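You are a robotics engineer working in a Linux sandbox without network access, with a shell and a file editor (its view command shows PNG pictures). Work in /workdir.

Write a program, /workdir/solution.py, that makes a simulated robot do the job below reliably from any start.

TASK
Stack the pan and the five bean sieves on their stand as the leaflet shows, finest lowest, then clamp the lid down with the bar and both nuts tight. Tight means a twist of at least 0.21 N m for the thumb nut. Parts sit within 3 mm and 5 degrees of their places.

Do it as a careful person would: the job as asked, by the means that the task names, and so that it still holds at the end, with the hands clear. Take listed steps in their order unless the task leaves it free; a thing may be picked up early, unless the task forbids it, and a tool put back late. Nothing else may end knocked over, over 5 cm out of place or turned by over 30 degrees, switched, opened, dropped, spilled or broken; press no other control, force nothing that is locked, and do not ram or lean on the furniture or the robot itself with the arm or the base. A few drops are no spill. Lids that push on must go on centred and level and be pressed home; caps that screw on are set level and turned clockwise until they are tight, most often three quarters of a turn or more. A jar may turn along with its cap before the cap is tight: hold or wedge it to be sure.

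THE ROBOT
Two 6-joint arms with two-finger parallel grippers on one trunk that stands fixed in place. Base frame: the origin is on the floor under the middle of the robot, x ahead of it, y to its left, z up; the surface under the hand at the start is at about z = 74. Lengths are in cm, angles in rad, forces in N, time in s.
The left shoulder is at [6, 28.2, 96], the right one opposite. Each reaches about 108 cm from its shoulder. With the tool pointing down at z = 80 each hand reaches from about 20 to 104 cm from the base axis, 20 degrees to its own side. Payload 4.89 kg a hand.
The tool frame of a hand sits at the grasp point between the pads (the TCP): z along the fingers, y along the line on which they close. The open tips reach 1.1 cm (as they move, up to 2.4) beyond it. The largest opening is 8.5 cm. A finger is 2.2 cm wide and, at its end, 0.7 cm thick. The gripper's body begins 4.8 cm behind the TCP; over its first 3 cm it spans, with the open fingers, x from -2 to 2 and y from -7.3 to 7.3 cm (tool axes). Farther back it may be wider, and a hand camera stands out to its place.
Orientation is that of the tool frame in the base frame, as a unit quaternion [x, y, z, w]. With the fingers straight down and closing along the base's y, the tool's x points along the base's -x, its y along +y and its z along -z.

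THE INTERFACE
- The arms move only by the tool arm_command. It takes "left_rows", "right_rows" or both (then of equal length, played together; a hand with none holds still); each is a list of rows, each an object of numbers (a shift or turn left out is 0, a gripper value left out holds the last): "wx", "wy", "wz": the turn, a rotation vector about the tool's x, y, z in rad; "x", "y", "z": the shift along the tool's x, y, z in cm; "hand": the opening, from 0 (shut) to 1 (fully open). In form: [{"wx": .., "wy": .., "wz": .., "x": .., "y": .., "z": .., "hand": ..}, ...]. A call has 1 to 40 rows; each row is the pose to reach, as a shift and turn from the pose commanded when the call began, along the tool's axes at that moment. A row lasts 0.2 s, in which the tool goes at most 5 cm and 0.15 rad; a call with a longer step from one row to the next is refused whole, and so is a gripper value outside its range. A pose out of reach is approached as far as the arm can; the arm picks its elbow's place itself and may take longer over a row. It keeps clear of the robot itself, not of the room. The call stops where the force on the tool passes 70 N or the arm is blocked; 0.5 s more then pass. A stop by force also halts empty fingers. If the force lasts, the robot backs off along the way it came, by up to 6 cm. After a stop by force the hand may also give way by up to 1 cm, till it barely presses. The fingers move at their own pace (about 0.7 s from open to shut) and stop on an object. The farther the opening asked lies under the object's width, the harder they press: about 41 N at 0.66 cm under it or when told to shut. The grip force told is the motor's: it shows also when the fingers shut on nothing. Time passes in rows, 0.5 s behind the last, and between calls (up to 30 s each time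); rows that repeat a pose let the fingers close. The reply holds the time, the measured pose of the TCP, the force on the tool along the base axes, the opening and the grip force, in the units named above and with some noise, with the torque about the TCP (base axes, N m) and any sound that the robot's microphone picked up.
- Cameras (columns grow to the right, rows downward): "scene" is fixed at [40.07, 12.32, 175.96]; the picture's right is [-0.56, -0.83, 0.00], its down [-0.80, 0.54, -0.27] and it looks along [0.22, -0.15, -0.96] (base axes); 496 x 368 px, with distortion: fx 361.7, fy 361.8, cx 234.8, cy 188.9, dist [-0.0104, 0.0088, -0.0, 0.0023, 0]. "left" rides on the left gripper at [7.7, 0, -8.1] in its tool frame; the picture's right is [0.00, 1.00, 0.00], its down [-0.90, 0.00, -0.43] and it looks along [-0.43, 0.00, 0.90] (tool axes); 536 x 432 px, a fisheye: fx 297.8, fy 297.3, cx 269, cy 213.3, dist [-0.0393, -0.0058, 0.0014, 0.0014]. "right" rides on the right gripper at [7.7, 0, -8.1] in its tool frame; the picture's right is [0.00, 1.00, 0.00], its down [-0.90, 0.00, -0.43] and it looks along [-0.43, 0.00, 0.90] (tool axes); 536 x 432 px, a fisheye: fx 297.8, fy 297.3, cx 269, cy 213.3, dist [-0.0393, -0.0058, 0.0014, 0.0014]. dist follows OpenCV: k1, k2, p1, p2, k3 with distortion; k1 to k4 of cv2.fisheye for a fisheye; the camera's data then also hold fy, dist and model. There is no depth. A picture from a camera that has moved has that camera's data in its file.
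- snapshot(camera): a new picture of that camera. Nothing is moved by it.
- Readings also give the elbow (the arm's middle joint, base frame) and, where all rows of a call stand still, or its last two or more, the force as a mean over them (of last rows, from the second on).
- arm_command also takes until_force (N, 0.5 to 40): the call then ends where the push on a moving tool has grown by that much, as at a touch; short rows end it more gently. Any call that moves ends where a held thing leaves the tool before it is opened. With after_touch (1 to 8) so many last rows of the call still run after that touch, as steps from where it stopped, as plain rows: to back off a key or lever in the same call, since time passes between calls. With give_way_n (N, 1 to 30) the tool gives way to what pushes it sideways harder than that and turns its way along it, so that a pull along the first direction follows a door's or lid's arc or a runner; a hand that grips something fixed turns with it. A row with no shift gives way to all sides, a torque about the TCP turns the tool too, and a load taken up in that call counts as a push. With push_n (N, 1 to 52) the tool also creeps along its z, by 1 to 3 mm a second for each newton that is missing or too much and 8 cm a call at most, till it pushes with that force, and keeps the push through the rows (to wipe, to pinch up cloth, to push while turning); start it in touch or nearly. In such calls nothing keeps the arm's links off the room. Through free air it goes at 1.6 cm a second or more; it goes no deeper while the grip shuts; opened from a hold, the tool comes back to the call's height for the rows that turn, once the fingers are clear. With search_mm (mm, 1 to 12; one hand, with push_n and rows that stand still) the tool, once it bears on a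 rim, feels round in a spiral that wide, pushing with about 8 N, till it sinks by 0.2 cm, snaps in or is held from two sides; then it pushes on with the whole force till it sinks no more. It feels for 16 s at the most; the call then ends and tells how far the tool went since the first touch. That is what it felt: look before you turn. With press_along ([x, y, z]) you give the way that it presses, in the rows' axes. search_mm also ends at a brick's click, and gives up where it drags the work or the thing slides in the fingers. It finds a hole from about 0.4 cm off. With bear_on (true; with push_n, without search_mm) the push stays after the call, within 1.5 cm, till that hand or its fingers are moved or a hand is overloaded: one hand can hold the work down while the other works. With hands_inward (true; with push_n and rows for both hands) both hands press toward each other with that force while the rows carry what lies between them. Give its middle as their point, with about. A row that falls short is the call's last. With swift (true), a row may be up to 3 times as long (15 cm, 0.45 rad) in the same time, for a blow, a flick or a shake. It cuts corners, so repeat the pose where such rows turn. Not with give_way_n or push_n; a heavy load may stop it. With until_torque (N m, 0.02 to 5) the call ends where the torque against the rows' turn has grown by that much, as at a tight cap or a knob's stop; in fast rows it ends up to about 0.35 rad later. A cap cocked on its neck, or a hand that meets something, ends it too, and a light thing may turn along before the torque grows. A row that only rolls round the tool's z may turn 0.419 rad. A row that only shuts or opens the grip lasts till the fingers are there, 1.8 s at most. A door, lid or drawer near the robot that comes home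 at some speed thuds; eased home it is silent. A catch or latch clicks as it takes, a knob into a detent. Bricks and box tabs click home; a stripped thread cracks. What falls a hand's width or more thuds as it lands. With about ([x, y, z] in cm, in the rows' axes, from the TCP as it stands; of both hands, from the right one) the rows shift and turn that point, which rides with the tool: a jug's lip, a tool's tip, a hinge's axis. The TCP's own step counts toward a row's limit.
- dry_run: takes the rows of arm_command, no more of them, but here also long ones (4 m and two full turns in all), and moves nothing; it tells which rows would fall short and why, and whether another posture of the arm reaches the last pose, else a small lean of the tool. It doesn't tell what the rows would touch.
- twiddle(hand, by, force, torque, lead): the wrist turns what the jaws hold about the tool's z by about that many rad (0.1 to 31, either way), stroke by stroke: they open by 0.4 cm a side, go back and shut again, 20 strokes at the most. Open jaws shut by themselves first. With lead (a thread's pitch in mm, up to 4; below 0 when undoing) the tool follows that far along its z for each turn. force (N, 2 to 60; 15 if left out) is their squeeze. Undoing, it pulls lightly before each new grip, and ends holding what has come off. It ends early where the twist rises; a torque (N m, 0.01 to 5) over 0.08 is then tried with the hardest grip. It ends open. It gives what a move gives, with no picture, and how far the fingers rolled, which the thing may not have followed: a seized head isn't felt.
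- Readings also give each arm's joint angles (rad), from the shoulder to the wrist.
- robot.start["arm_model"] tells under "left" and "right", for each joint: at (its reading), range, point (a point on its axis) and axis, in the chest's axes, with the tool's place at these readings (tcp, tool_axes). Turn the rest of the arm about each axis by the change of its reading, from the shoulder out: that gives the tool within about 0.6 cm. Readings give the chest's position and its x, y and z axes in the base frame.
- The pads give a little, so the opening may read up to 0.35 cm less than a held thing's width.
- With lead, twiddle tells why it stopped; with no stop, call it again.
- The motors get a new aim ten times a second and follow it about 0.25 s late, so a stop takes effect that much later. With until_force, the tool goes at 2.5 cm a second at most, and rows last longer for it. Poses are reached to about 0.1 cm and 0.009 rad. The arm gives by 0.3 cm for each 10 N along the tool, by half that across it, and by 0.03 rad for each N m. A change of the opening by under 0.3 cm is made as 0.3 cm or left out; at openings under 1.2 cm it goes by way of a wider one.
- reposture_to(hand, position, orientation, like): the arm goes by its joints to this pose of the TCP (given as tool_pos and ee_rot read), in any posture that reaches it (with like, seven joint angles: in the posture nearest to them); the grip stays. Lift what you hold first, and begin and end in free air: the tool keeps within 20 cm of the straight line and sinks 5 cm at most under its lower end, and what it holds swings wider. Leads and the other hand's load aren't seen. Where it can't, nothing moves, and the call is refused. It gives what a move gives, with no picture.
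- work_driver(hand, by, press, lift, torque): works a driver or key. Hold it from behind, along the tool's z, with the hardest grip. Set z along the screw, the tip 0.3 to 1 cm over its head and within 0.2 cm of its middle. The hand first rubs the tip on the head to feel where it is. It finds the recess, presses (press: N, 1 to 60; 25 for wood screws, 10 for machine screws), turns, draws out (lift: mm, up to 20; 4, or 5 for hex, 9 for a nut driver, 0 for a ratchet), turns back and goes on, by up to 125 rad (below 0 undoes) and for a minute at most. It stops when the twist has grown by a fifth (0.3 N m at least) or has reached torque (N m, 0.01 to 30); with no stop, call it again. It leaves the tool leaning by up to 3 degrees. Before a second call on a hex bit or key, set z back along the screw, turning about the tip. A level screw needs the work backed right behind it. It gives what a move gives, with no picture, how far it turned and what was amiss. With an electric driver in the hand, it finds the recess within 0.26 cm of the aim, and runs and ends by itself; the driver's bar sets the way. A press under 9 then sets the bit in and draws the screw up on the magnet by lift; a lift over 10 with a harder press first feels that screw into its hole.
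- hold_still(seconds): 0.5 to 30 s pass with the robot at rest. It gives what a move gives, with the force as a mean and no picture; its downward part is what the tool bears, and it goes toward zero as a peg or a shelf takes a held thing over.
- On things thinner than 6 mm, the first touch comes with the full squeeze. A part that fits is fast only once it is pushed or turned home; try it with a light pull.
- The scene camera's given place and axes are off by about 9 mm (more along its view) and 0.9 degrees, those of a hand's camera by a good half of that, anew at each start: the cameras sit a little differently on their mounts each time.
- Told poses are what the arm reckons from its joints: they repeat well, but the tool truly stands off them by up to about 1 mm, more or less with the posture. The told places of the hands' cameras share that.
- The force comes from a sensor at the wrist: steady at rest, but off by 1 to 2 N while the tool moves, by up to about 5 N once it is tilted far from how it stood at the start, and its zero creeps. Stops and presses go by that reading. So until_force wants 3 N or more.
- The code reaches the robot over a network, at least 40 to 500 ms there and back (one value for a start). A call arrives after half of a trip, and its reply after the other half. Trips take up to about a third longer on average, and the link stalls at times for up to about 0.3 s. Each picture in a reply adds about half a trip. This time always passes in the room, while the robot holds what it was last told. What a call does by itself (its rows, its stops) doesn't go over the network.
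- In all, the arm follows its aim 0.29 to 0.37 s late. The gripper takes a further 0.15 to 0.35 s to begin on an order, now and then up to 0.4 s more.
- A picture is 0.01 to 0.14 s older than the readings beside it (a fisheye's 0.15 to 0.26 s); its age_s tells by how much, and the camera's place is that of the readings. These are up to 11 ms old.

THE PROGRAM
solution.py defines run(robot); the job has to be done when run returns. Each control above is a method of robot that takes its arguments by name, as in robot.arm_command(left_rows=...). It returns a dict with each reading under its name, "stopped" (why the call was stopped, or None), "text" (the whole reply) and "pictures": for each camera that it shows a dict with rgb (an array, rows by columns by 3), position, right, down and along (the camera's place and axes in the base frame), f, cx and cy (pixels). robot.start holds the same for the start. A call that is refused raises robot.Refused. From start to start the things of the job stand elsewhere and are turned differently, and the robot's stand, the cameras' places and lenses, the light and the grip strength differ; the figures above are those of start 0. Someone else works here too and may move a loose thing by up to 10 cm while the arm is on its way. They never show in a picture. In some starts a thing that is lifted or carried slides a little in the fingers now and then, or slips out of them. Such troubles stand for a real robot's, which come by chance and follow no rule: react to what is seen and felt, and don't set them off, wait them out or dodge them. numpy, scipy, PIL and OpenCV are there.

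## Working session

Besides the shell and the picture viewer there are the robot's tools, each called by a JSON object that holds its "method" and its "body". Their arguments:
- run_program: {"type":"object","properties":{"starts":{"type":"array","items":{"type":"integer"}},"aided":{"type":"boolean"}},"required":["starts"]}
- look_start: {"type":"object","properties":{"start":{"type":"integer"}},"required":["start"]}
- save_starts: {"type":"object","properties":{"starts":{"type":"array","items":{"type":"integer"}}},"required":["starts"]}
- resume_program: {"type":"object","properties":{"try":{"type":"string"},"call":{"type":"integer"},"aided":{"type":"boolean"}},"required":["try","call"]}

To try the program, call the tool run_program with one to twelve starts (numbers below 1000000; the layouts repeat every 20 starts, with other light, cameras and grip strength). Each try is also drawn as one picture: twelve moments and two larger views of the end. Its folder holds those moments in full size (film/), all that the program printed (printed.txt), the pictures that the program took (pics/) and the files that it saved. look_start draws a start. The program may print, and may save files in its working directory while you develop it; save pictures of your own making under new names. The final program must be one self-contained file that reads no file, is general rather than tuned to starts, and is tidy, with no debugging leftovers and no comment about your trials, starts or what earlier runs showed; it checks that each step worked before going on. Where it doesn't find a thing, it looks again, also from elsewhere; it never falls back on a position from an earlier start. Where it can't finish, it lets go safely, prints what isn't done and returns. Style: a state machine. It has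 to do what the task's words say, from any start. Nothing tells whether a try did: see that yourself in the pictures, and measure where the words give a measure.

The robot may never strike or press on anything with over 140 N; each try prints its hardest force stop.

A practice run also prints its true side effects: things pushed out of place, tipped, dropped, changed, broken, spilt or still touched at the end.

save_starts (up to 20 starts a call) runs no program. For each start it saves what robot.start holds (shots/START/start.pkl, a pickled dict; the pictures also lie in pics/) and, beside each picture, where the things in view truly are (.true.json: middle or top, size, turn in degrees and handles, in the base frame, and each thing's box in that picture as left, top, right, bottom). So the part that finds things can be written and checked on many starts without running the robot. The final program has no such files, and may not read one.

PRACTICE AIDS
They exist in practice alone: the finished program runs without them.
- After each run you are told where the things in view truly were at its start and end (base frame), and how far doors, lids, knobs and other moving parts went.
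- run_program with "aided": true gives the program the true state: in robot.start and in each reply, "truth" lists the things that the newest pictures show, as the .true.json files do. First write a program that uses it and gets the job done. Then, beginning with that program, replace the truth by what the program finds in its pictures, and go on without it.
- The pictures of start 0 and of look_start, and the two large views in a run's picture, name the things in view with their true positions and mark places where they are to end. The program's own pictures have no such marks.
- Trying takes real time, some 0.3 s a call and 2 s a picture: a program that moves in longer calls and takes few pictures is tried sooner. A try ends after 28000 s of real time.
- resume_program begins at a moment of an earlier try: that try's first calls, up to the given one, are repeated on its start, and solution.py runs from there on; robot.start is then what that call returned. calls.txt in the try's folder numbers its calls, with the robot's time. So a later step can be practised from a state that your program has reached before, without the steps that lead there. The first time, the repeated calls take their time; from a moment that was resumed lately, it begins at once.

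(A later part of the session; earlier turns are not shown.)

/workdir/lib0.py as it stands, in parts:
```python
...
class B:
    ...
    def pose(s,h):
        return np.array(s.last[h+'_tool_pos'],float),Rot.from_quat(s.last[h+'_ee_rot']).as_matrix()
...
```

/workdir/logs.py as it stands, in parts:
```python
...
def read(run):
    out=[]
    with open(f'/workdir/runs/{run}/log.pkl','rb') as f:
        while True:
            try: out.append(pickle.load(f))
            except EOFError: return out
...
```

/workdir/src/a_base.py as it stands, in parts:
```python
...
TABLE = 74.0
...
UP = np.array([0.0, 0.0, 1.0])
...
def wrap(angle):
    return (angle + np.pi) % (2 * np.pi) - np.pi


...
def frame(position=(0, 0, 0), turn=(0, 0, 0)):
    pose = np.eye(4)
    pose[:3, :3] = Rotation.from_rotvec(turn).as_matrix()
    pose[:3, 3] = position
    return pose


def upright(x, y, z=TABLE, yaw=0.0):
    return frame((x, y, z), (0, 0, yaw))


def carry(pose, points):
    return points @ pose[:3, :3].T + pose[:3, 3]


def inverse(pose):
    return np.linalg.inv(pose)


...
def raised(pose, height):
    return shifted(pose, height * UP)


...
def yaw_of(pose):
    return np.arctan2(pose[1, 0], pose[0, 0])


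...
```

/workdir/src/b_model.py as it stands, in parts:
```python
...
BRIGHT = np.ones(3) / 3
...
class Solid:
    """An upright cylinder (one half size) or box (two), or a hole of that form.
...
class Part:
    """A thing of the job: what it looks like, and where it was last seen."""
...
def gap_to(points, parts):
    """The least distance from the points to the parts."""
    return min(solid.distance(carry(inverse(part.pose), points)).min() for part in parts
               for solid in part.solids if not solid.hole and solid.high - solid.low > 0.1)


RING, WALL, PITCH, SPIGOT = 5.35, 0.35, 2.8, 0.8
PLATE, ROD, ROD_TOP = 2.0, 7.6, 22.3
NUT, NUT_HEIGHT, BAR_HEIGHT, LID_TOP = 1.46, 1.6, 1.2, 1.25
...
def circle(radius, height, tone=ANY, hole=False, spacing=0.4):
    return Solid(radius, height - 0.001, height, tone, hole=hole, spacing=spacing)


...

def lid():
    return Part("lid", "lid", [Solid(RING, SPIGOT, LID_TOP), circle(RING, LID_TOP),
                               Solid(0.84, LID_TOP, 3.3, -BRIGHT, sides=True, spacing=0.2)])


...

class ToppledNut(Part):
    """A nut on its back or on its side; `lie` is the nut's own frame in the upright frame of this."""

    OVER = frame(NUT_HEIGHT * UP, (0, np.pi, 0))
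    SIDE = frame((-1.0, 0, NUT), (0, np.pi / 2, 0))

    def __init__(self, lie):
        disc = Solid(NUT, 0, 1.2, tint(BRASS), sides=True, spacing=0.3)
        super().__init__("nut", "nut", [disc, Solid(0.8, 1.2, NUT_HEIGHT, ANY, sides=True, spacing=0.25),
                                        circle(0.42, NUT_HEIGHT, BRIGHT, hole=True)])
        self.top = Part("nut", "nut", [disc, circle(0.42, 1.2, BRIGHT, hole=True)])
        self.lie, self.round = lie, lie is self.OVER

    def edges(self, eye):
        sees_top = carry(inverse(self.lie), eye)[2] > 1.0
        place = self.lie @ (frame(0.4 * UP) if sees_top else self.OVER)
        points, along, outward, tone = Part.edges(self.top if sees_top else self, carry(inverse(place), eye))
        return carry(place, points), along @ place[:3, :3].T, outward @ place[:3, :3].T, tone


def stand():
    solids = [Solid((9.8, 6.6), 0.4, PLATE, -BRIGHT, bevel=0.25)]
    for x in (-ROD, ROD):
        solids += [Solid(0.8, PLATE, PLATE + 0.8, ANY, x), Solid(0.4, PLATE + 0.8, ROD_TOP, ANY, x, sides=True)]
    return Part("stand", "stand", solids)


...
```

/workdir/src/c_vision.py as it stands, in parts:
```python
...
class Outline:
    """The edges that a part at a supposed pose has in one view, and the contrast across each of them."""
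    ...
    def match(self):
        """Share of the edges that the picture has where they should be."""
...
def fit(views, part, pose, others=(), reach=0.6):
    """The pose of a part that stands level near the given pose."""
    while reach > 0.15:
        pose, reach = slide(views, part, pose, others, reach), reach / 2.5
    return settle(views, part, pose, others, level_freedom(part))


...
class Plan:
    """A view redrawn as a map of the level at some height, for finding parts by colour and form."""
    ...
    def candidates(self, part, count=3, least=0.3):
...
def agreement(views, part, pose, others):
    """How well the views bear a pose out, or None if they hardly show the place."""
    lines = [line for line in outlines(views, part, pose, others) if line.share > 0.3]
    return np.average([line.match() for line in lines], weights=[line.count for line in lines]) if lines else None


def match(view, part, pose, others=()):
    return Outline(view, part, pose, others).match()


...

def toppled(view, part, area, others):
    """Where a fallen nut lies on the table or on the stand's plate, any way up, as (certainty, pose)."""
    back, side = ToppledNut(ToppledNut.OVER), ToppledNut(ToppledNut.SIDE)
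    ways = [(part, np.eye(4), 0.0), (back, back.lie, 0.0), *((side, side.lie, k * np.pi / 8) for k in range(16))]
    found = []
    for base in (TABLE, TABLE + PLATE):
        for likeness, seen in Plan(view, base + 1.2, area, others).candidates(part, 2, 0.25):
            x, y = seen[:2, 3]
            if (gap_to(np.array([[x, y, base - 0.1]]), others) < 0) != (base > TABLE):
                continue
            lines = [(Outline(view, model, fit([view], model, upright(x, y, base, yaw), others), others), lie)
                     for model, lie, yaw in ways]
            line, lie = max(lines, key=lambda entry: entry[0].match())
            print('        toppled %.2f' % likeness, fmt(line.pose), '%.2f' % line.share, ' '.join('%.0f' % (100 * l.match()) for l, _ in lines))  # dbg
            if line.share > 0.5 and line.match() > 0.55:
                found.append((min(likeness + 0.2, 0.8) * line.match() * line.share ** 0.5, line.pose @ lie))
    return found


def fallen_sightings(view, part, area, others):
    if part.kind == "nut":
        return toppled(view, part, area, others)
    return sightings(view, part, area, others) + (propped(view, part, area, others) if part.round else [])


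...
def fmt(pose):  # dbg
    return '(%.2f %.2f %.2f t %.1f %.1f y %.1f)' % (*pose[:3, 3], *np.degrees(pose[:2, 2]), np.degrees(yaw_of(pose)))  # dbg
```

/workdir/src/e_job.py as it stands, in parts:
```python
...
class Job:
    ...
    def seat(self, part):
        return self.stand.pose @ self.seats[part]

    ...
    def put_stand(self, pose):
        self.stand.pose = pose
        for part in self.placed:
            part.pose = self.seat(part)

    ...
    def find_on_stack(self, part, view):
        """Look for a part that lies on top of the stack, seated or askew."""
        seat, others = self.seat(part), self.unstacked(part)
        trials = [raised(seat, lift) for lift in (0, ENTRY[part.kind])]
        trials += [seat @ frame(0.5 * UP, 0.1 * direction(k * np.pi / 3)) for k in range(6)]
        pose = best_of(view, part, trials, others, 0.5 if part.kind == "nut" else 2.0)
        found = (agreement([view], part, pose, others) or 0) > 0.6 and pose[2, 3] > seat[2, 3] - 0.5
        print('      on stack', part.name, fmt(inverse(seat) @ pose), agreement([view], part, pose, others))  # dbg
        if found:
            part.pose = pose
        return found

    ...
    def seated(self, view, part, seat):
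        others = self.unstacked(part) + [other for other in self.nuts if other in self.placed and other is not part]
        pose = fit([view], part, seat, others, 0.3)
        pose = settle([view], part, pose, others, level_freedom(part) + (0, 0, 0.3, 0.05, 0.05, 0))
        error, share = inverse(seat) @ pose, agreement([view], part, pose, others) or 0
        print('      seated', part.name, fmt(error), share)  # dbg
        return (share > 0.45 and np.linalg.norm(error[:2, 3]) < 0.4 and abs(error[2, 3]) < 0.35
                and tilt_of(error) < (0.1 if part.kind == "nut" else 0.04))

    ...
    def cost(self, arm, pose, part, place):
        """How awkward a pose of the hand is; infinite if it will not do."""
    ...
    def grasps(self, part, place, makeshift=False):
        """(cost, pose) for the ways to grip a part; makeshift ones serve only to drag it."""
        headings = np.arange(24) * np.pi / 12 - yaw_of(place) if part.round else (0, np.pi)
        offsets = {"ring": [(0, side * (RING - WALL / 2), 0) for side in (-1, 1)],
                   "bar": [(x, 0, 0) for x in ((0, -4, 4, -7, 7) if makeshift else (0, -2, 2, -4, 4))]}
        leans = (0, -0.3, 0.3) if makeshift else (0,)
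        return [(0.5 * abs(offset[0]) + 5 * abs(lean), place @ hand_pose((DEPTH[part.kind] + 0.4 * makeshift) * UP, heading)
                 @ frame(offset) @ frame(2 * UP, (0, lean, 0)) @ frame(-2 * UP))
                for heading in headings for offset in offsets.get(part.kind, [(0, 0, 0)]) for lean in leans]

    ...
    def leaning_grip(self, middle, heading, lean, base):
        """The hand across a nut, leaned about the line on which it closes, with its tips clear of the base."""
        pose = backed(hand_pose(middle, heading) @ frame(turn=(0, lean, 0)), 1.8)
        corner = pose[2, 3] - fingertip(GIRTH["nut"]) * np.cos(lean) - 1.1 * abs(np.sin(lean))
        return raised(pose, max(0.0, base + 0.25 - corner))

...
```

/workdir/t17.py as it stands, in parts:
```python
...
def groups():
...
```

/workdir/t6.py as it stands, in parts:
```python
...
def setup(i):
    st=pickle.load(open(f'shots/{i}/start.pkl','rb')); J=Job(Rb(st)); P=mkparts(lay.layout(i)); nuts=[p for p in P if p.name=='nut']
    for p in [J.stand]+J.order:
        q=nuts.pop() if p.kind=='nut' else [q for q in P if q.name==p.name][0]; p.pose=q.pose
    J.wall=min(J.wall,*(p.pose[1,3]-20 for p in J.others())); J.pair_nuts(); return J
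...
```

View /workdir/v/nuts.png

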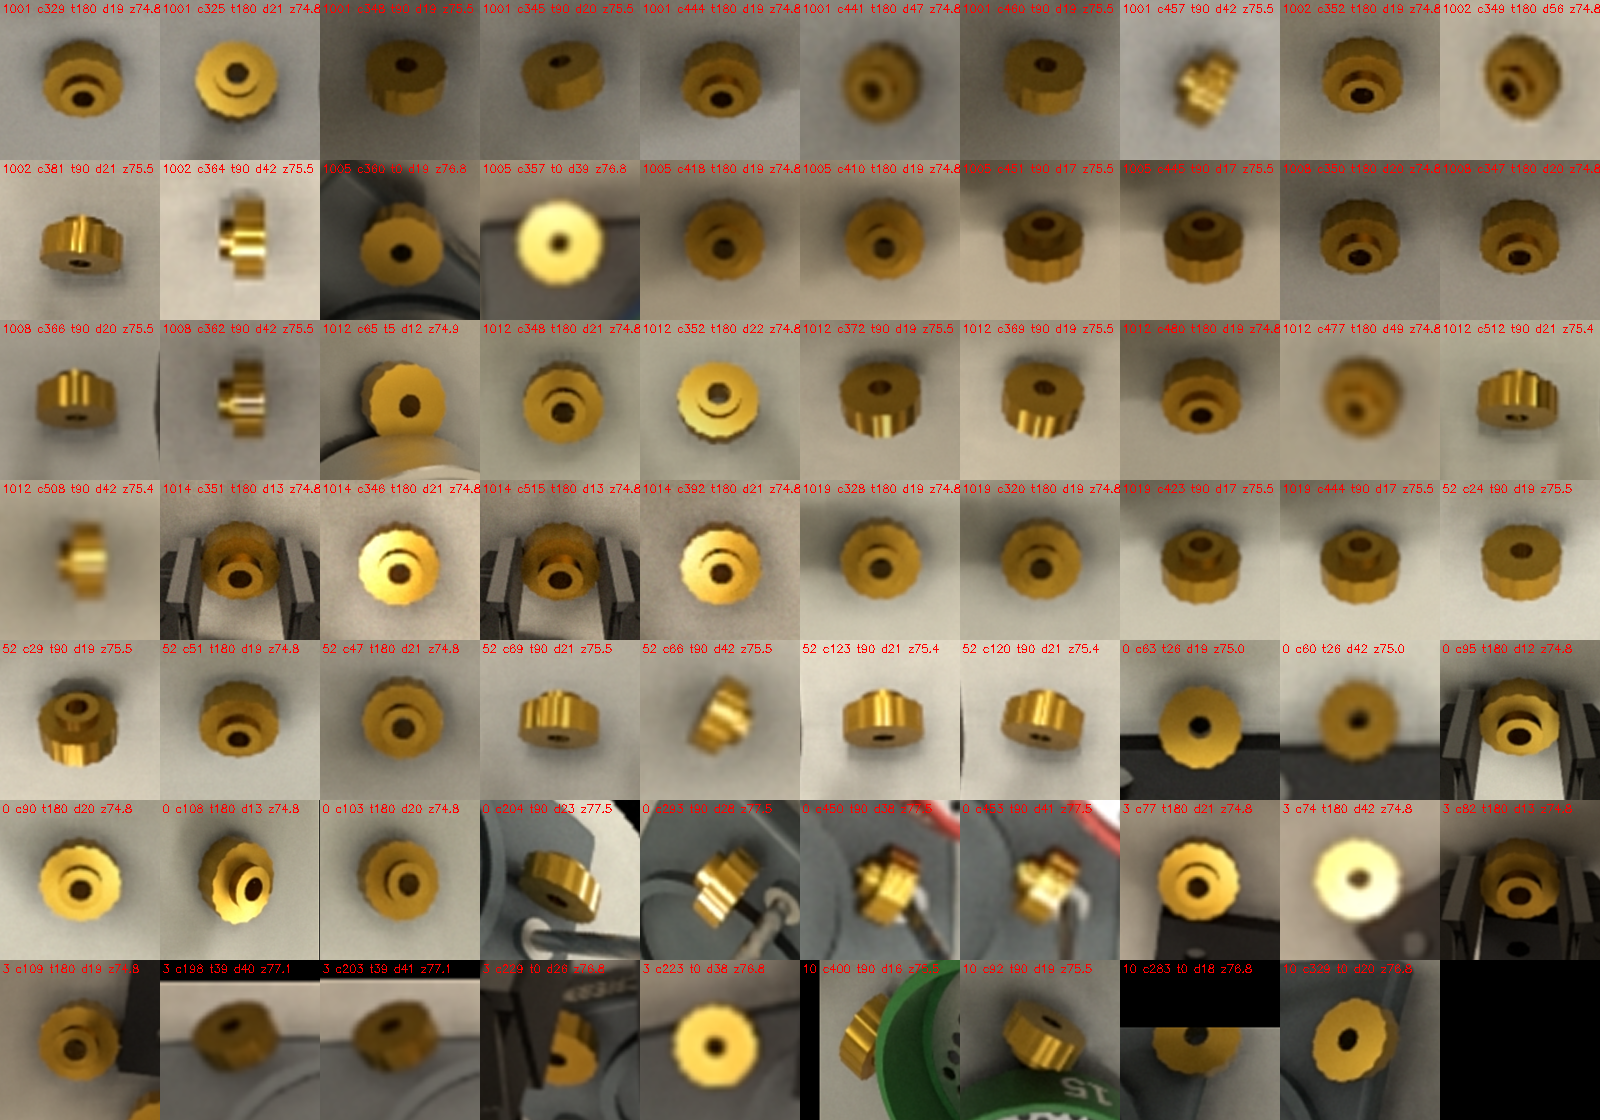

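```bash
cd /workdir && cat > t18.py <<'EOF'
from t17 import *
from multiprocessing import Pool
G=groups(); jobs=[]
for key,l in G.items():
    if key[1] not in (0,1,90,180): continue
    l=sorted(l,key=lambda e:e[0])
    near=[e for e in l if 15<e[0]<25][:3 if key[1]>5 else 1]; far=[e for e in l if 35<e[0]<50][:1 if key[1]>5 or near else 0]
    jobs+=[(key,e) for e in near+far]
def work(i):
    key,(d,call,v,c,O,t)=jobs[i]
    base=TABLE+2*(c[2]>76.2)
    up=ToppledNut(np.eye(4)); up.round=True
    back,side=ToppledNut(ToppledNut.OVER),ToppledNut(ToppledNut.SIDE)
    ways=[(up,0.),(back,0.),*((side,k*np.pi/8) for k in range(16))]
    L=[Outline(v,m,fit([v],m,upright(c[0]+.1,c[1]-.1,base,yaw),O),O) for m,yaw in ways]
    return [(l.match(),l.count,l.share,yaw_of(l.pose)) for l in L]
if __name__=='__main__':
    with Pool(8) as p: R=p.map(work,range(len(jobs)))
    for (key,(d,call,v,c,O,t)),r in zip(jobs,R):
        r=np.array(r); ev=r[:,1]*(r[:,0]-0.25)
        k=2+ev[2:].argmax(); opp=[j for j in range(2,18) if abs(wrap(r[j,3]-r[k,3]))>1.5]; k2=max(opp,key=lambda j:ev[j])
        best=ev.argmax(); ok={0:0,1:0,180:1}.get(key[1],k)==best
        print(key[0][9:],'c%d t%d d%.0f'%(call,key[1],d),'ev up %.0f back %.0f side %.0f (yaw %.0f) opp %.0f'%(ev[0],ev[1],ev[k],np.degrees(r[k,3]),ev[k2]),'| m %.2f %.2f %.2f %.2f'%(r[0,0],r[1,0],r[k,0],r[k2,0]),'' if ok else 'WRONG', t['yaw'] if key[1]==90 else '')
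EOF
nproc; time python3 t18.py > o2.txt; grep -E " t(90|180) " o2.txt; echo; grep -E " t[01] " o2.txt | awk '{print $7-$9, $0}' | sort -n | head -12; grep -cE " t[01] " o2.txt; grep -E " t[01] .*WRONG" o2.txt
```

```text
2
1001 c329 t180 d19 ev up 10 back 48 side 12 (yaw 67) opp 10 | m 0.44 0.91 0.42 0.39  
1001 c325 t180 d21 ev up 19 back 36 side 13 (yaw -89) opp 9 | m 0.62 0.73 0.43 0.42  
1001 c322 t180 d45 ev up 28 back 30 side 24 (yaw -72) opp 22 | m 0.79 0.66 0.59 0.67  
1001 c348 t90 d19 ev up 19 back 10 side 38 (yaw 56) opp 16 | m 0.62 0.39 0.98 0.47  150.0
1001 c345 t90 d20 ev up 3 back -0 side 37 (yaw 62) opp 22 | m 0.31 0.24 0.96 0.54  150.0
1001 c342 t90 d42 ev up 3 back 10 side 23 (yaw 61) opp 21 | m 0.31 0.38 0.58 0.55  150.0
1001 c444 t180 d19 ev up 11 back 42 side 10 (yaw -27) opp 6 | m 0.46 0.81 0.39 0.37  
1001 c441 t180 d47 ev up 25 back 30 side 21 (yaw 109) opp 20 | m 0.73 0.65 0.65 0.53  
1001 c460 t90 d19 ev up 21 back 10 side 38 (yaw 57) opp 18 | m 0.65 0.38 0.98 0.50  150.0
1001 c457 t90 d42 ev up 9 back 16 side 26 (yaw 65) opp 22 | m 0.42 0.47 0.62 0.57  150.0
1002 c352 t180 d19 ev up 13 back 48 side 9 (yaw -1) opp 7 | m 0.50 0.91 0.38 0.38  
1002 c381 t90 d21 ev up 1 back 10 side 32 (yaw 88) opp 13 | m 0.27 0.38 0.87 0.43  -1.0
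1002 c364 t90 d42 ev up 6 back 6 side 33 (yaw 89) opp 17 | m 0.37 0.32 0.87 0.49  -1.0
1005 c418 t180 d19 ev up 17 back 32 side 7 (yaw -92) opp 6 | m 0.58 0.68 0.35 0.37  
1005 c410 t180 d19 ev up 16 back 36 side 6 (yaw -178) opp -1 | m 0.56 0.73 0.37 0.23  
1005 c414 t180 d20 ev up 23 back 32 side 10 (yaw -89) opp 8 | m 0.69 0.69 0.39 0.40  
1005 c407 t180 d41 ev up 31 back 28 side 25 (yaw -26) opp 8 | m 0.85 0.64 0.61 0.40 WRONG 
1005 c451 t90 d17 ev up 14 back -1 side 34 (yaw -0) opp 18 | m 0.52 0.23 0.70 0.60  -90.0
1005 c445 t90 d17 ev up 14 back -3 side 32 (yaw -0) opp 22 | m 0.52 0.20 0.69 0.67  -90.0
1005 c438 t90 d17 ev up 6 back 4 side 36 (yaw 1) opp 24 | m 0.37 0.30 0.94 0.57  -90.0
1005 c457 t90 d41 ev up 7 back 12 side 28 (yaw -1) opp 10 | m 0.38 0.41 0.65 0.44  -90.0
1008 c350 t180 d20 ev up 12 back 44 side 8 (yaw 41) opp 6 | m 0.48 0.85 0.36 0.37  
1008 c347 t180 d20 ev up 10 back 46 side 8 (yaw -22) opp 6 | m 0.44 0.88 0.35 0.37  
1008 c344 t180 d45 ev up 28 back 36 side 26 (yaw 159) opp 25 | m 0.79 0.74 0.75 0.61  
1008 c366 t90 d20 ev up 8 back 2 side 30 (yaw 91) opp 12 | m 0.40 0.28 0.83 0.42  -179.0
1008 c362 t90 d42 ev up 5 back 14 side 39 (yaw 91) opp 28 | m 0.35 0.43 0.98 0.79  -179.0
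1012 c348 t180 d21 ev up 15 back 38 side 10 (yaw 114) opp 9 | m 0.54 0.76 0.44 0.42  
1012 c352 t180 d22 ev up 25 back 38 side 17 (yaw -132) opp 10 | m 0.73 0.77 0.49 0.44  
1012 c344 t180 d43 ev up 35 back 40 side 30 (yaw 5) opp 25 | m 0.92 0.80 0.68 0.73  
1012 c372 t90 d19 ev up 17 back 10 side 36 (yaw -33) opp 12 | m 0.58 0.39 0.94 0.41  -122.0
1012 c369 t90 d19 ev up 18 back 8 side 38 (yaw -35) opp 19 | m 0.60 0.36 0.98 0.51  -122.0
1012 c365 t90 d42 ev up 6 back 10 side 27 (yaw -45) opp 13 | m 0.37 0.39 0.64 0.43  -122.0
1012 c480 t180 d19 ev up 10 back 46 side 10 (yaw -0) opp 8 | m 0.44 0.86 0.38 0.40  
1012 c477 t180 d49 ev up 26 back 32 side 22 (yaw 113) opp 18 | m 0.75 0.69 0.67 0.50  
1012 c512 t90 d21 ev up 5 back 4 side 31 (yaw 91) opp 19 | m 0.35 0.31 0.85 0.52  1.0
1012 c508 t90 d42 ev up 9 back 10 side 36 (yaw 93) opp 18 | m 0.42 0.39 0.92 0.75  1.0
1014 c346 t180 d21 ev up 17 back 38 side 18 (yaw -135) opp 12 | m 0.58 0.76 0.51 0.48  
1014 c342 t180 d22 ev up 19 back 18 side 10 (yaw -134) opp 8 | m 0.62 0.50 0.39 0.40 WRONG 
1014 c338 t180 d45 ev up 26 back 38 side 22 (yaw 62) opp 20 | m 0.75 0.77 0.57 0.63  
1014 c392 t180 d21 ev up 21 back 42 side 16 (yaw 92) opp 13 | m 0.65 0.82 0.56 0.44  
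1014 c494 t180 d21 ev up 18 back 40 side 16 (yaw -26) opp 16 | m 0.60 0.80 0.49 0.48  
1014 c417 t180 d21 ev up 18 back 40 side 12 (yaw 70) opp 11 | m 0.60 0.78 0.48 0.41  
1014 c363 t180 d43 ev up 35 back 40 side 25 (yaw -156) opp 25 | m 0.92 0.80 0.73 0.61  
1019 c328 t180 d19 ev up 17 back 36 side 8 (yaw 142) opp 8 | m 0.58 0.73 0.40 0.36  
1019 c320 t180 d19 ev up 15 back 34 side 10 (yaw 179) opp 7 | m 0.54 0.72 0.44 0.35  
1019 c331 t180 d20 ev up 26 back 36 side 13 (yaw -176) opp 12 | m 0.75 0.73 0.43 0.48  
1019 c317 t180 d43 ev up 28 back 28 side 22 (yaw 3) opp 21 | m 0.79 0.62 0.57 0.65 WRONG 
1019 c423 t90 d17 ev up 21 back -5 side 34 (yaw -0) opp 20 | m 0.65 0.18 0.72 0.63  90.0
1019 c444 t90 d17 ev up 19 back -4 side 38 (yaw -1) opp 21 | m 0.62 0.19 0.76 0.65  90.0
1019 c405 t90 d17 ev up 20 back -5 side 34 (yaw -1) opp 21 | m 0.63 0.18 0.72 0.65  90.0
1019 c432 t90 d40 ev up 7 back 14 side 31 (yaw 16) opp 10 | m 0.38 0.43 0.70 0.44  90.0
52 c24 t90 d19 ev up 17 back -0 side 39 (yaw 147) opp 18 | m 0.58 0.24 1.00 0.49  -120.0
52 c29 t90 d19 ev up 19 back -0 side 46 (yaw 151) opp 21 | m 0.62 0.24 0.88 0.65  -120.0
52 c20 t90 d42 ev up 14 back 10 side 16 (yaw -43) opp 14 | m 0.52 0.39 0.48 0.52  -120.0
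52 c51 t180 d19 ev up 11 back 46 side 8 (yaw -5) opp 5 | m 0.46 0.86 0.36 0.32  
52 c47 t180 d21 ev up 14 back 42 side 11 (yaw 160) opp 8 | m 0.52 0.82 0.46 0.36  
52 c44 t180 d43 ev up 30 back 40 side 21 (yaw 2) opp 16 | m 0.83 0.80 0.55 0.56  
52 c69 t90 d21 ev up 5 back 6 side 29 (yaw -119) opp 11 | m 0.35 0.32 0.81 0.41  -30.0
52 c66 t90 d42 ev up 15 back 10 side 19 (yaw 66) opp 18 | m 0.54 0.38 0.52 0.51  -30.0
52 c123 t90 d21 ev up 4 back 4 side 29 (yaw -56) opp 11 | m 0.33 0.31 0.81 0.41  -150.0
52 c120 t90 d21 ev up 6 back 6 side 29 (yaw -61) opp 12 | m 0.37 0.32 0.81 0.43  -150.0
52 c116 t90 d42 ev up 8 back 12 side 31 (yaw -64) opp 13 | m 0.40 0.41 0.70 0.50  -150.0
0 c90 t180 d20 ev up 19 back 48 side 16 (yaw 45) opp 10 | m 0.62 0.91 0.48 0.44  
0 c87 t180 d43 ev up 32 back 36 side 24 (yaw 88) opp 19 | m 0.87 0.73 0.59 0.62  
0 c103 t180 d20 ev up 16 back 40 side 12 (yaw -155) opp 11 | m 0.56 0.80 0.42 0.46  
0 c434 t180 d24 ev up 13 back 52 side 13 (yaw 113) opp 11 | m 0.50 0.96 0.50 0.41  
0 c119 t180 d41 ev up 39 back 42 side 15 (yaw -160) opp 7 | m 1.00 0.82 0.46 0.38  
0 c204 t90 d23 ev up 6 back 3 side 33 (yaw -3) opp 20 | m 0.44 0.31 1.00 0.57  -94.0
0 c287 t90 d37 ev up 6 back 4 side 35 (yaw -1) opp 11 | m 0.37 0.30 0.75 0.41  -94.0
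0 c450 t90 d38 ev up 4 back 13 side 24 (yaw 51) opp 14 | m 0.32 0.44 0.59 0.52  145.0
3 c77 t180 d21 ev up 23 back 38 side 16 (yaw -155) opp 11 | m 0.69 0.77 0.56 0.41  
3 c74 t180 d42 ev up 15 back 14 side 14 (yaw 66) opp 7 | m 0.54 0.43 0.45 0.35 WRONG 
3 c109 t180 d19 ev up 15 back 42 side 10 (yaw 156) opp 10 | m 0.54 0.81 0.44 0.39  
3 c229 t180 d24 ev up 13 back 44 side 12 (yaw -21) opp 10 | m 0.50 0.85 0.41 0.44  
3 c223 t180 d40 ev up 29 back 46 side 21 (yaw -114) opp 13 | m 0.81 0.86 0.55 0.50  
10 c400 t90 d16 ev up 1 back 2 side 9 (yaw -164) opp 8 | m 0.27 0.27 0.38 0.36  108.0
10 c92 t90 d19 ev up 3 back 6 side 34 (yaw -163) opp 21 | m 0.31 0.34 0.90 0.55  108.0
10 c116 t90 d19 ev up 6 back -1 side 34 (yaw -162) opp 20 | m 0.37 0.24 0.90 0.54  108.0
10 c127 t90 d42 ev up 17 back 14 side 25 (yaw 24) opp 15 | m 0.58 0.45 0.61 0.49  108.0

-3 1014 c60 t0 d23 ev up -1 back 2 side 7 (yaw -142) opp 5 | m 0.23 0.27 0.38 0.34 WRONG 
1 1002 c435 t0 d43 ev up 37 back 36 side 14 (yaw 178) opp 13 | m 0.96 0.74 0.52 0.43  
1 1019 c33 t0 d36 ev up 35 back 34 side 15 (yaw -160) opp 10 | m 0.92 0.70 0.46 0.43  
3 1002 c454 t0 d43 ev up 39 back 36 side 20 (yaw -69) opp 15 | m 1.00 0.73 0.54 0.54  
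3 1008 c421 t0 d42 ev up 39 back 36 side 10 (yaw -67) opp 8 | m 1.00 0.74 0.39 0.40  
3 1017 c27 t0 d39 ev up 13 back 10 side 11 (yaw 64) opp 8 | m 0.57 0.42 0.43 0.37  
4 3 c106 t0 d42 ev up -1 back -5 side 7 (yaw 19) opp 6 | m 0.23 0.18 0.35 0.33 WRONG 
5 0 c27 t0 d38 ev up 31 back 26 side 12 (yaw 134) opp 10 | m 0.85 0.59 0.42 0.44  
5 10 c33 t0 d38 ev up 31 back 26 side 15 (yaw 135) opp 10 | m 0.85 0.61 0.46 0.44  
5 10 c55 t0 d41 ev up 11 back 6 side 11 (yaw -50) opp 8 | m 0.46 0.32 0.41 0.36  
5 1001 c380 t0 d43 ev up 13 back 8 side 12 (yaw -19) opp 11 | m 0.50 0.35 0.42 0.46  
5 1008 c324 t0 d42 ev up 39 back 34 side 23 (yaw 175) opp 12 | m 1.00 0.72 0.58 0.48  
120
1005 c338 t0 d41 ev up 6 back 0 side 13 (yaw -22) opp 9 | m 0.37 0.26 0.43 0.38 WRONG 
1014 c60 t0 d23 ev up -1 back 2 side 7 (yaw -142) opp 5 | m 0.23 0.27 0.38 0.34 WRONG 
3 c106 t0 d42 ev up -1 back -5 side 7 (yaw 19) opp 6 | m 0.23 0.18 0.35 0.33 WRONG 
real	2m17.822s
user	4m8.706s
sys	0m4.064s
```

```bash
cd /workdir && grep -E " t[01] d(1|2)" o2.txt | awk '{print $7-$9, $0}' | sort -n | head -5; sed -i 's/near=\[e for e in l if 15<e\[0\]<25\]\[:3 if key\[1\]>5 else 1\]; far=.*/near=[e for e in l if e[0]<15][:3 if key[1]>5 else 1]; far=[]/' t18.py && python3 t18.py > o3.txt;  grep -E " t(90|180) " o3.txt; echo; grep -E " t[01] " o3.txt | awk '{print $7-$9, $0}' | sort -n | head -8; grep -cE " t[01] " o3.txt; grep -E " t[01] .*WRONG" o3.txt
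```

```text
-3 1014 c60 t0 d23 ev up -1 back 2 side 7 (yaw -142) opp 5 | m 0.23 0.27 0.38 0.34 WRONG 
5 1012 c39 t0 d20 ev up 3 back -2 side 3 (yaw 67) opp -3 | m 0.31 0.22 0.29 0.20  
7 10 c283 t0 d18 ev up 16 back 9 side 11 (yaw 161) opp 6 | m 0.79 0.47 0.44 0.44  
10 3 c39 t0 d21 ev up 10 back -0 side 7 (yaw 161) opp 4 | m 0.44 0.24 0.35 0.33  
11 4 c83 t0 d15 ev up 19 back 8 side 9 (yaw 85) opp 8 | m 0.96 0.52 0.50 0.39  
1014 c351 t180 d13 ev up 7 back 42 side 12 (yaw -72) opp 5 | m 0.42 0.94 0.43 0.37  
1014 c515 t180 d13 ev up 7 back 42 side 12 (yaw -87) opp 8 | m 0.41 0.92 0.43 0.44  
0 c95 t180 d12 ev up 6 back 40 side 12 (yaw -1) opp 11 | m 0.39 0.89 0.44 0.50  
0 c108 t180 d13 ev up 13 back 48 side 14 (yaw 141) opp 9 | m 0.50 0.89 0.45 0.42  
3 c82 t180 d13 ev up 7 back 37 side 12 (yaw 66) opp 6 | m 0.41 0.84 0.44 0.40  

2 1014 c65 t0 d15 ev up 2 back -0 side 11 (yaw 46) opp 4 | m 0.29 0.24 0.41 0.33 WRONG 
6 1012 c44 t0 d11 ev up 10 back 4 side 8 (yaw 112) opp 0 | m 0.44 0.30 0.37 0.25  
19 1008 c44 t0 d12 ev up 29 back 10 side 13 (yaw 110) opp 7 | m 0.81 0.38 0.44 0.38  
22 1005 c326 t0 d10 ev up 29 back 7 side 9 (yaw -156) opp 3 | m 0.95 0.37 0.39 0.33  
24 4 c134 t0 d12 ev up 28 back 4 side 9 (yaw 115) opp 7 | m 0.95 0.31 0.39 0.42  
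25 1008 c429 t1 d13 ev up 28 back 3 side 12 (yaw -38) opp 9 | m 0.95 0.30 0.42 0.44  
25 52 c92 t1 d13 ev up 31 back 6 side 11 (yaw 73) opp 4 | m 0.95 0.34 0.41 0.34  
26 10 c44 t0 d12 ev up 29 back 3 side 13 (yaw 59) opp 8 | m 0.95 0.29 0.45 0.45  
58
1014 c65 t0 d15 ev up 2 back -0 side 11 (yaw 46) opp 4 | m 0.29 0.24 0.41 0.33 WRONG 
```

```bash
cd /workdir && cat t6.py; grep -n -B3 -A12 "no hand" runs/019_start1005/printed.txt | head -60
```

```text
from dev import *
import sys,lay
from multiprocessing import Pool
class Rb:
    def __init__(s,st): s.start=st; s.clock=0; s.n=0
def setup(i):
    st=pickle.load(open(f'shots/{i}/start.pkl','rb')); J=Job(Rb(st)); P=mkparts(lay.layout(i)); nuts=[p for p in P if p.name=='nut']
    for p in [J.stand]+J.order:
        q=nuts.pop() if p.kind=='nut' else [q for q in P if q.name==p.name][0]; p.pose=q.pose
    J.wall=min(J.wall,*(p.pose[1,3]-20 for p in J.others())); J.pair_nuts(); return J
def one(i):
    J=setup(i); s='%2d '%i; t=time.time()
    for p in J.order:
        c,a,g,rel,er=J.choose(p)
        if np.isinf(c): s+='%s NONE|'%p.name[:3]; J.placed.append(p); J.put_stand(J.stand.pose); continue
        if rel is not None:
            d=(rel-g)[:3,3]
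            s+='DRAG %s(%s c%.0f g%.1f lean%.1f)'%(p.name[:3],d[:2].round(0),c,J.clearance(a,g,p,p.pose),np.pi-tilt_of(g)); p.pose=shifted(p.pose,d); c,a,g=J.plan(p,p.pose)
        J.arm=a; J.part=p; J.hold=inverse(g)@p.pose; J.goal=J.seat(p); a.roll=a.roll_at(g); gap=J.clearance(a,g,p,p.pose); d=J.delivery()
        if p.kind in('bar','nut') or gap<1.5: s+='%s %s c%.0f g%.1f|'%(p.name[:3],a.side[0],c,min(gap,9))
        J.placed.append(p); J.put_stand(J.stand.pose)
    return s+' %.1fs'%(time.time()-t)
if __name__=='__main__':
    for s in Pool(4).map(one,range(20)): print(s)
449-        toppled 0.63 (97.04 -23.47 74.00 t 0.0 0.0 y 0.0) 1.00 21 14 9 18 14 15 16 0 2 10 10 10 10 0 6 11 16 15
450-      find second nut 0.66 (77.82 -10.48 74.00 t 0.0 0.0 y 0.0)
451-== approach second nut right t 881.1 call 496
452:second nut: no hand can get at it
453-== recover second nut right t 881.1 call 496
454-== locate second nut right t 886.0 call 498
455-        toppled 0.73 (74.86 -22.95 74.00 t 0.0 0.0 y 0.0) 0.62 0 2 0 0 0 0 0 0 0 0 0 0 0 0 0 0 0 0
456-        toppled 0.57 (68.04 37.69 74.00 t 0.0 0.0 y 15.4) 0.84 10 0 0 28 10 12 11 11 8 25 0 0 0 0 0 0 0 0
457-      find second nut 0.40 None
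458-        toppled 0.78 (97.47 -26.31 74.00 t 0.0 0.0 y 0.0) 1.00 25 15 23 15 17 16 0 0 12 10 12 10 10 0 17 15 16 16
459-        toppled 0.70 (74.26 -20.88 74.00 t 0.0 0.0 y -45.1) 0.70 0 0 0 0 0 0 0 0 0 0 0 0 0 0 0 0 2 0
460-      find second nut 0.40 None
461-        toppled 0.78 (77.79 -10.51 74.00 t 0.0 0.0 y 0.0) 0.87 89 54 46 42 53 52 50 32 44 40 37 55 57 48 53 35 38 34
462-        toppled 0.60 (97.03 -23.41 74.00 t 0.0 0.0 y 0.0) 1.00 24 7 12 15 14 14 13 2 13 12 12 10 0 0 0 16 13 16
463-      find second nut 0.82 (77.79 -10.51 74.00 t 0.0 0.0 y 0.0)
464-== approach second nut right t 898.3 call 507
465:second nut: no hand can get at it
466-== recover second nut right t 898.3 call 507
467-== locate second nut right t 903.0 call 509
468-        toppled 0.56 (73.93 -23.31 74.00 t 0.0 0.0 y 0.0) 0.29 5 2 4 0 0 0 0 0 0 0 0 0 0 2 4 0 0 4
469-        toppled 0.54 (69.77 37.48 74.00 t 0.0 0.0 y 164.3) 0.91 12 1 0 22 13 10 11 9 9 25 0 0 0 0 0 0 0 0
470-      find second nut 0.40 None
471-        toppled 0.78 (97.45 -26.00 74.00 t 0.0 0.0 y 0.0) 1.00 24 7 15 14 21 12 0 0 8 13 10 10 10 0 19 14 15 16
472-        toppled 0.69 (74.52 -20.71 74.00 t 0.0 0.0 y -65.4) 0.46 0 0 0 0 0 0 0 0 0 0 0 0 0 0 0 3 2 0
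473-      find second nut 0.40 None
474-        toppled 0.78 (77.78 -10.52 74.00 t 0.0 0.0 y 0.0) 0.87 89 53 50 42 49 54 49 33 43 38 44 53 59 44 56 41 36 39
475-        toppled 0.61 (96.99 -23.54 74.00 t 0.0 0.0 y 0.0) 1.00 20 11 18 18 15 17 17 0 2 8 15 13 0 0 0 9 17 15
476-      find second nut 0.82 (77.78 -10.52 74.00 t 0.0 0.0 y 0.0)
477-== approach second nut right t 915.2 call 518
478:second nut: no hand can get at it
479-== recover second nut right t 915.2 call 518
480-== locate second nut right t 920.1 call 520
481-        toppled 0.55 (68.09 37.74 74.00 t 0.0 0.0 y 16.3) 0.86 10 8 0 29 12 9 9 9 11 28 0 0 0 0 0 0 0 18
482-        toppled 0.39 (95.35 -18.09 74.00 t 0.0 0.0 y -96.4) 1.00 14 15 9 8 13 14 0 0 0 0 0 0 4 0 26 14 18 20
483-      find second nut 0.40 None
484-        toppled 0.76 (97.50 -26.27 74.00 t 0.0 0.0 y 0.0) 1.00 25 7 18 14 19 14 0 0 10 10 12 8 4 0 20 14 15 16
485-        toppled 0.71 (74.68 -20.72 74.00 t 0.0 0.0 y -70.2) 0.41 0 0 0 0 0 0 0 0 0 0 0 0 0 0 0 7 0 0
486-      find second nut 0.40 None
487-        toppled 0.77 (77.78 -10.47 74.00 t 0.0 0.0 y 0.0) 0.87 88 51 43 42 57 49 50 31 41 37 38 56 58 56 52 33 36 31
488-        toppled 0.62 (96.99 -23.47 74.00 t 0.0 0.0 y 0.0) 1.00 21 14 14 15 14 17 13 0 15 10 10 13 12 17 0 11 17 16
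489-      find second nut 0.81 (77.78 -10.47 74.00 t 0.0 0.0 y 0.0)
490-== approach second nut right t 931.8 call 529
491:second nut: no hand can get at it
492-== recover second nut right t 931.8 call 529
493-== locate second nut right t 936.5 call 531
494-        toppled 0.55 (69.78 37.34 74.00 t 0.0 0.0 y 164.4) 0.93 10 11 0 25 10 12 10 12 8 28 21 0 0 0 0 0 0 0
495-        toppled 0.40 (74.93 31.36 74.00 t 0.0 0.0 y 16.6) 1.00 8 0 9 22 7 9 9 8 8 20 0 0 0 0 0 0 0 0
496-      find second nut 0.40 None
497-        toppled 0.77 (97.47 -26.28 74.00 t 0.0 0.0 y 0.0) 1.00 25 15 15 15 19 16 0 0 13 10 13 8 13 0 19 15 15 16
498-        toppled 0.68 (74.17 -20.43 74.00 t 0.0 0.0 y -44.5) 0.51 0 0 0 0 0 0 0 0 0 0 0 0 0 0 0 4 8 0
499-      find second nut 0.40 None
500-        toppled 0.77 (77.77 -10.53 74.00 t 0.0 0.0 y 0.0) 0.87 91 52 47 47 55 56 41 34 45 33 40 56 50 46 47 40 36 39
501-        toppled 0.60 (96.97 -23.66 74.00 t 0.0 0.0 y 0.0) 1.00 20 14 9 16 14 15 14 2 13 15 12 19 0 0 2 17 17 12
502-      find second nut 0.83 (77.77 -10.53 74.00 t 0.0 0.0 y 0.0)
503-== approach second nut right t 948.8 call 540
504:second nut: no hand can get at it
505-== recover second nut right t 948.8 call 540
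506-== locate second nut right t 953.5 call 542
507-        toppled 0.58 (74.24 -23.41 74.00 t 0.0 0.0 y -131.4) 0.61 0 0 0 0 0 0 0 0 0 0 0 0 2 0 2 0 0 0
508-        toppled 0.52 (68.02 37.62 74.00 t 0.0 0.0 y 15.7) 0.71 11 8 0 24 13 11 0 9 7 22 0 0 0 0 0 0 20 17
```

```bash
cd /workdir && cat > t19.py <<'EOF'
from t6 import *
def gr(J,place,leans,sides=(0,)):
    base=place[2,3]; out=[]
    for h in np.arange(24)*np.pi/12:
        for l in leans:
            for s in sides:
                g=J.leaning_grip(place[:3,3]+UP,h,l,base)
                if s: g=raised(g@frame(1.8*UP,(s,0,0))@frame(-1.8*UP),2.8*abs(np.sin(s)))
                out.append(g)
    return out
def one(i):
    J=setup(i); J.placed=[*J.layers,J.bar]; J.put_stand(J.stand.pose); n=J.nuts[0]; J.nuts[1].pose=None
    res=[]
    pts=[(x,s*(6.6+d)) for d in (1.6,3,5) for s in(-1,1) for x in (-6,0,6)]+[(s*(9.8+d),y) for d in (1.6,3,5) for s in(-1,1) for y in (-3,0,3)]
    for x,y in pts:
        n.pose=upright(*carry(J.stand.pose,np.array([x,y,0.]))[:2])
        ok=lambda G: any(np.isfinite(J.cost(a,g,n,n.pose)) for g in G for a in J.arms)
        r='.' if ok([g for _,g in J.grasps(n,n.pose,True)]) else '3' if ok(gr(J,n.pose,(-.3,.3,-.15,.15))) else '6' if ok(gr(J,n.pose,(-.6,.6,-.45,.45))) else 's' if ok(gr(J,n.pose,(-.6,-.3,0,.3,.6),(-.3,.3))) else 'X'
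        res.append(r)
    s=''.join(res); return '%2d %s '%(i,J.stand.pose[:2,3].round())+' '.join(s[k:k+6] for k in range(0,36,6))
if __name__=='__main__':
    for s in Pool(2).map(one,range(0,20)): print(s)
EOF
time python3 t19.py
```

```text
 0 [69. -9.] .6..ss ...... ...... 666666 ...... ......
 1 [ 68. -10.] ...3s6 ...... ...... 666666 ...... ......
 2 [62. -3.] ...... ...... ...... 666666 ...... ......
 3 [65. -6.] .....3 ...... ...... 666666 ...... ......
 4 [63. -0.] ssssss ...... ...... ssssss ...... ......
 5 [ 70. -10.] ...3ss ...... ...... 666666 ...... ......
 6 [70. -5.] ....ss ...... ...... 666666 ...... ......
 7 [ 58. -21.] ....s6 ...... ...... 666666 ...... ......
 8 [ 65. -20.] ...3s6 ...... ...... 666666 ...... ......
 9 [70. -5.] ....ss ...... ...... 666666 ...... ......
10 [ 61. -11.] ...... ...... ...... 666sss ...... ......
11 [ 57. -22.] .6..s6 ...... ...... 666666 ...... ......
12 [ 46. -21.] .6..6. ...... ...... 6ss666 ...... ......
13 [63. -4.] ...... ...... ...... 666666 ...... ......
14 [ 60. -14.] .....3 ...... ...... 666666 ...... ......
15 [75. -3.] XXX... ...... ...... 666666 ...... ......
16 [ 67. -17.] ...3s6 ...... ...... 666666 ...... ......
17 [ 59. -12.] .....3 ...... ...... 666666 ...... ......
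18 [58. -8.] ...... ...... ...... 666666 ...... ......
19 [64. -5.] .....3 ...... ...... 666666 ...... ......
real	2m2.172s
user	3m55.902s
sys	0m0.145s
```

```bash
cd /workdir && python3 t6.py > o4_before.txt; python3 - <<'EOF'
import re
def sub(path, old, new):
    s=open(path).read(); assert s.count(old)==1,(path,old,s.count(old)); open(path,'w').write(s.replace(old,new))
B,C,E='src/b_model.py','src/c_vision.py','src/e_job.py'
sub(B,'''class ToppledNut(Part):
    """A nut on its back or on its side; `lie` is the nut's own frame in the upright frame of this."""

    OVER''','''class FallenNut(Part):
    """A nut on its foot, its back or its side; `lie` is the nut's own frame in the upright frame of this."""

    FOOT = frame()
    OVER''')
sub(B,'self.lie, self.round = lie, lie is self.OVER','self.lie, self.round = lie, lie is not self.SIDE')
sub(B,'''def lid():
    return Part("lid", "lid", [Solid(RING, SPIGOT, LID_TOP), circle(RING, LID_TOP),
                               Solid(0.84, LID_TOP, 3.3, -BRIGHT, sides=True, spacing=0.2)])
''','''def knob():
    return Part("knob", "lid", [Solid(0.84, LID_TOP, 3.3, -BRIGHT, sides=True, spacing=0.2)])


def lid():
    return Part("lid", "lid", [Solid(RING, SPIGOT, LID_TOP), circle(RING, LID_TOP), *knob().solids])
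''')
s=open(C).read()
a=s.index('def toppled('); b=s.index('def fallen_sightings')
s=s[:a]+'''def way_up(view, place, others):
    """How a nut lies near a place: the outline that finds the most edges there, and the nut's pose by it."""
    foot, back, side = map(FallenNut, (FallenNut.FOOT, FallenNut.OVER, FallenNut.SIDE))
    ways = [(foot, 0.0), (back, 0.0), *((side, k * np.pi / 8) for k in range(16))]
    lines = [Outline(view, model, fit([view], model, upright(*place, yaw), others), others) for model, yaw in ways]
    line = max(lines, key=lambda line: line.count * (line.match() - 0.25))
    print('        way up', fmt(line.pose), '%.2f' % line.share, ' '.join('%.0f' % (l.count * (l.match() - .25)) for l in lines))  # dbg
    return line, line.pose @ line.part.lie


def toppled(view, part, area, others):
    """Where a fallen nut lies on the table or on the stand's plate, any way up, as (certainty, pose)."""
    found = []
    for base in (TABLE, TABLE + PLATE):
        for likeness, seen in Plan(view, base + 1.2, area, others).candidates(part, 2, 0.25):
            place = np.r_[seen[:2, 3], base]
            if (gap_to(place[None] - 0.1 * UP, others) < 0) != (base > TABLE):
                continue
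            line, pose = way_up(view, place, others)
            if line.share > 0.5 and line.match() > 0.55:
                found.append((min(likeness + 0.2, 0.8) * line.match() * line.share ** 0.5, pose))
    return found


'''+s[b:]
open(C,'w').write(s)
sub(C,'''def match(view, part, pose, others=()):''','''def proof(view, part, pose, others):
    """How well a view shows a part on the stack; a sieve's rim is like the lid's, so the knob has to show too."""
    marks = [part, knob()] if part.kind == "lid" else [part]
    return min(agreement([view], mark, pose, others) or 0.0 for mark in marks)


def match(view, part, pose, others=()):''')
sub(E,'''found = (agreement([view], part, pose, others) or 0) > 0.6 and pose[2, 3] > seat[2, 3] - 0.5
        print('      on stack', part.name, fmt(inverse(seat) @ pose), agreement([view], part, pose, others))  # dbg''',
'''found = proof(view, part, pose, others) > 0.6 and pose[2, 3] > seat[2, 3] - 0.5
        print('      on stack', part.name, fmt(inverse(seat) @ pose), proof(view, part, pose, others))  # dbg''')
sub(E,'''error, share = inverse(seat) @ pose, agreement([view], part, pose, others) or 0''','''error, share = inverse(seat) @ pose, proof(view, part, pose, others)''')
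sub(E,'leans = (0, -0.3, 0.3) if makeshift else (0,)','leans = (0, -0.3, 0.3, -0.6, 0.6) if makeshift else (0,)')
EOF
python3 t6.py > o4_after.txt; diff <(sed 's/ [0-9.]*s$//' o4_before.txt) <(sed 's/ [0-9.]*s$//' o4_after.txt); cat o4_after.txt; grep -n ToppledNut -r src *.py | cut -c1-80
```

```text
 0 bar r c11 g0.5|fir r c6 g6.3|sec r c5 g9.0| 5.4s
 1 lid r c8 g1.3|DRAG bar([-4. -8.] c23 g0.3 lean0.0)bar r c4 g4.3|fir r c5 g9.0|sec r c6 g8.6| 15.2s
 2 bar l c5 g4.6|fir r c7 g3.1|sec r c5 g9.0| 6.0s
 3 bar l c4 g5.5|fir r c9 g1.5|sec r c5 g5.8| 6.2s
 4 bar r c4 g7.9|fir r c6 g4.0|sec r c5 g9.0| 6.2s
 5 lid r c8 g1.2|bar r c4 g7.4|fir r c5 g3.9|sec r c5 g9.0| 5.9s
 6 lid r c9 g1.2|bar r c5 g9.0|fir r c6 g3.1|sec r c5 g9.0| 5.7s
 7 lid r c6 g1.4|DRAG bar([-6.  0.] c21 g0.3 lean0.0)bar r c4 g3.8|fir r c6 g2.6|sec r c4 g4.4| 13.3s
 8 lid r c7 g1.0|bar r c4 g8.5|fir r c5 g4.6|sec r c5 g9.0| 7.7s
 9 lid r c9 g1.2|bar r c5 g3.2|fir r c10 g0.8|DRAG sec([-3. -5.] c13 g1.8 lean0.3)sec r c6 g3.0| 27.0s
10 bar r c3 g4.6|fir r c6 g3.1|sec r c5 g3.2| 7.9s
11 bar r c4 g5.9|fir r c4 g9.0|sec r c10 g9.0| 8.6s
12 bar l c4 g9.0|fir l c6 g3.1|sec r c8 g1.7| 8.3s
13 bar r c4 g9.0|fir r c5 g4.8|sec r c6 g6.2| 8.0s
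14 DRAG bar([-5. -3.] c22 g0.3 lean0.0)bar r c4 g3.1|fir l c11 g0.8|sec r c6 g3.9| 21.6s
15 lid r c13 g0.9|bar r c6 g6.8|DRAG fir([-5. -3.] c16 g1.8 lean0.3)fir r c9 g3.6|sec r c6 g9.0| 19.0s
16 bar r c4 g3.9|fir r c5 g7.6|sec r c9 g9.0| 7.2s
17 bar l c7 g1.4|fir l c8 g1.4|sec r c6 g8.7| 9.3s
18 DRAG bar([-5.  3.] c18 g0.5 lean0.3)bar r c4 g3.3|DRAG fir([-3. -5.] c12 g1.9 lean0.3)fir r c5 g3.3|sec r c5 g9.0| 24.5s
19 bar l c5 g4.7|fir r c7 g4.7|sec r c5 g9.0| 4.2s
solution.py:246:class ToppledNut(Part):
solution.py:632:    back, side = ToppledNut(ToppledNut.OVER), ToppledNut(Toppled
t18.py:12:    up=ToppledNut(np.eye(4)); up.round=True
t18.py:13:    back,side=ToppledNut(ToppledNut.OVER),ToppledNut(ToppledNut.SIDE)
```

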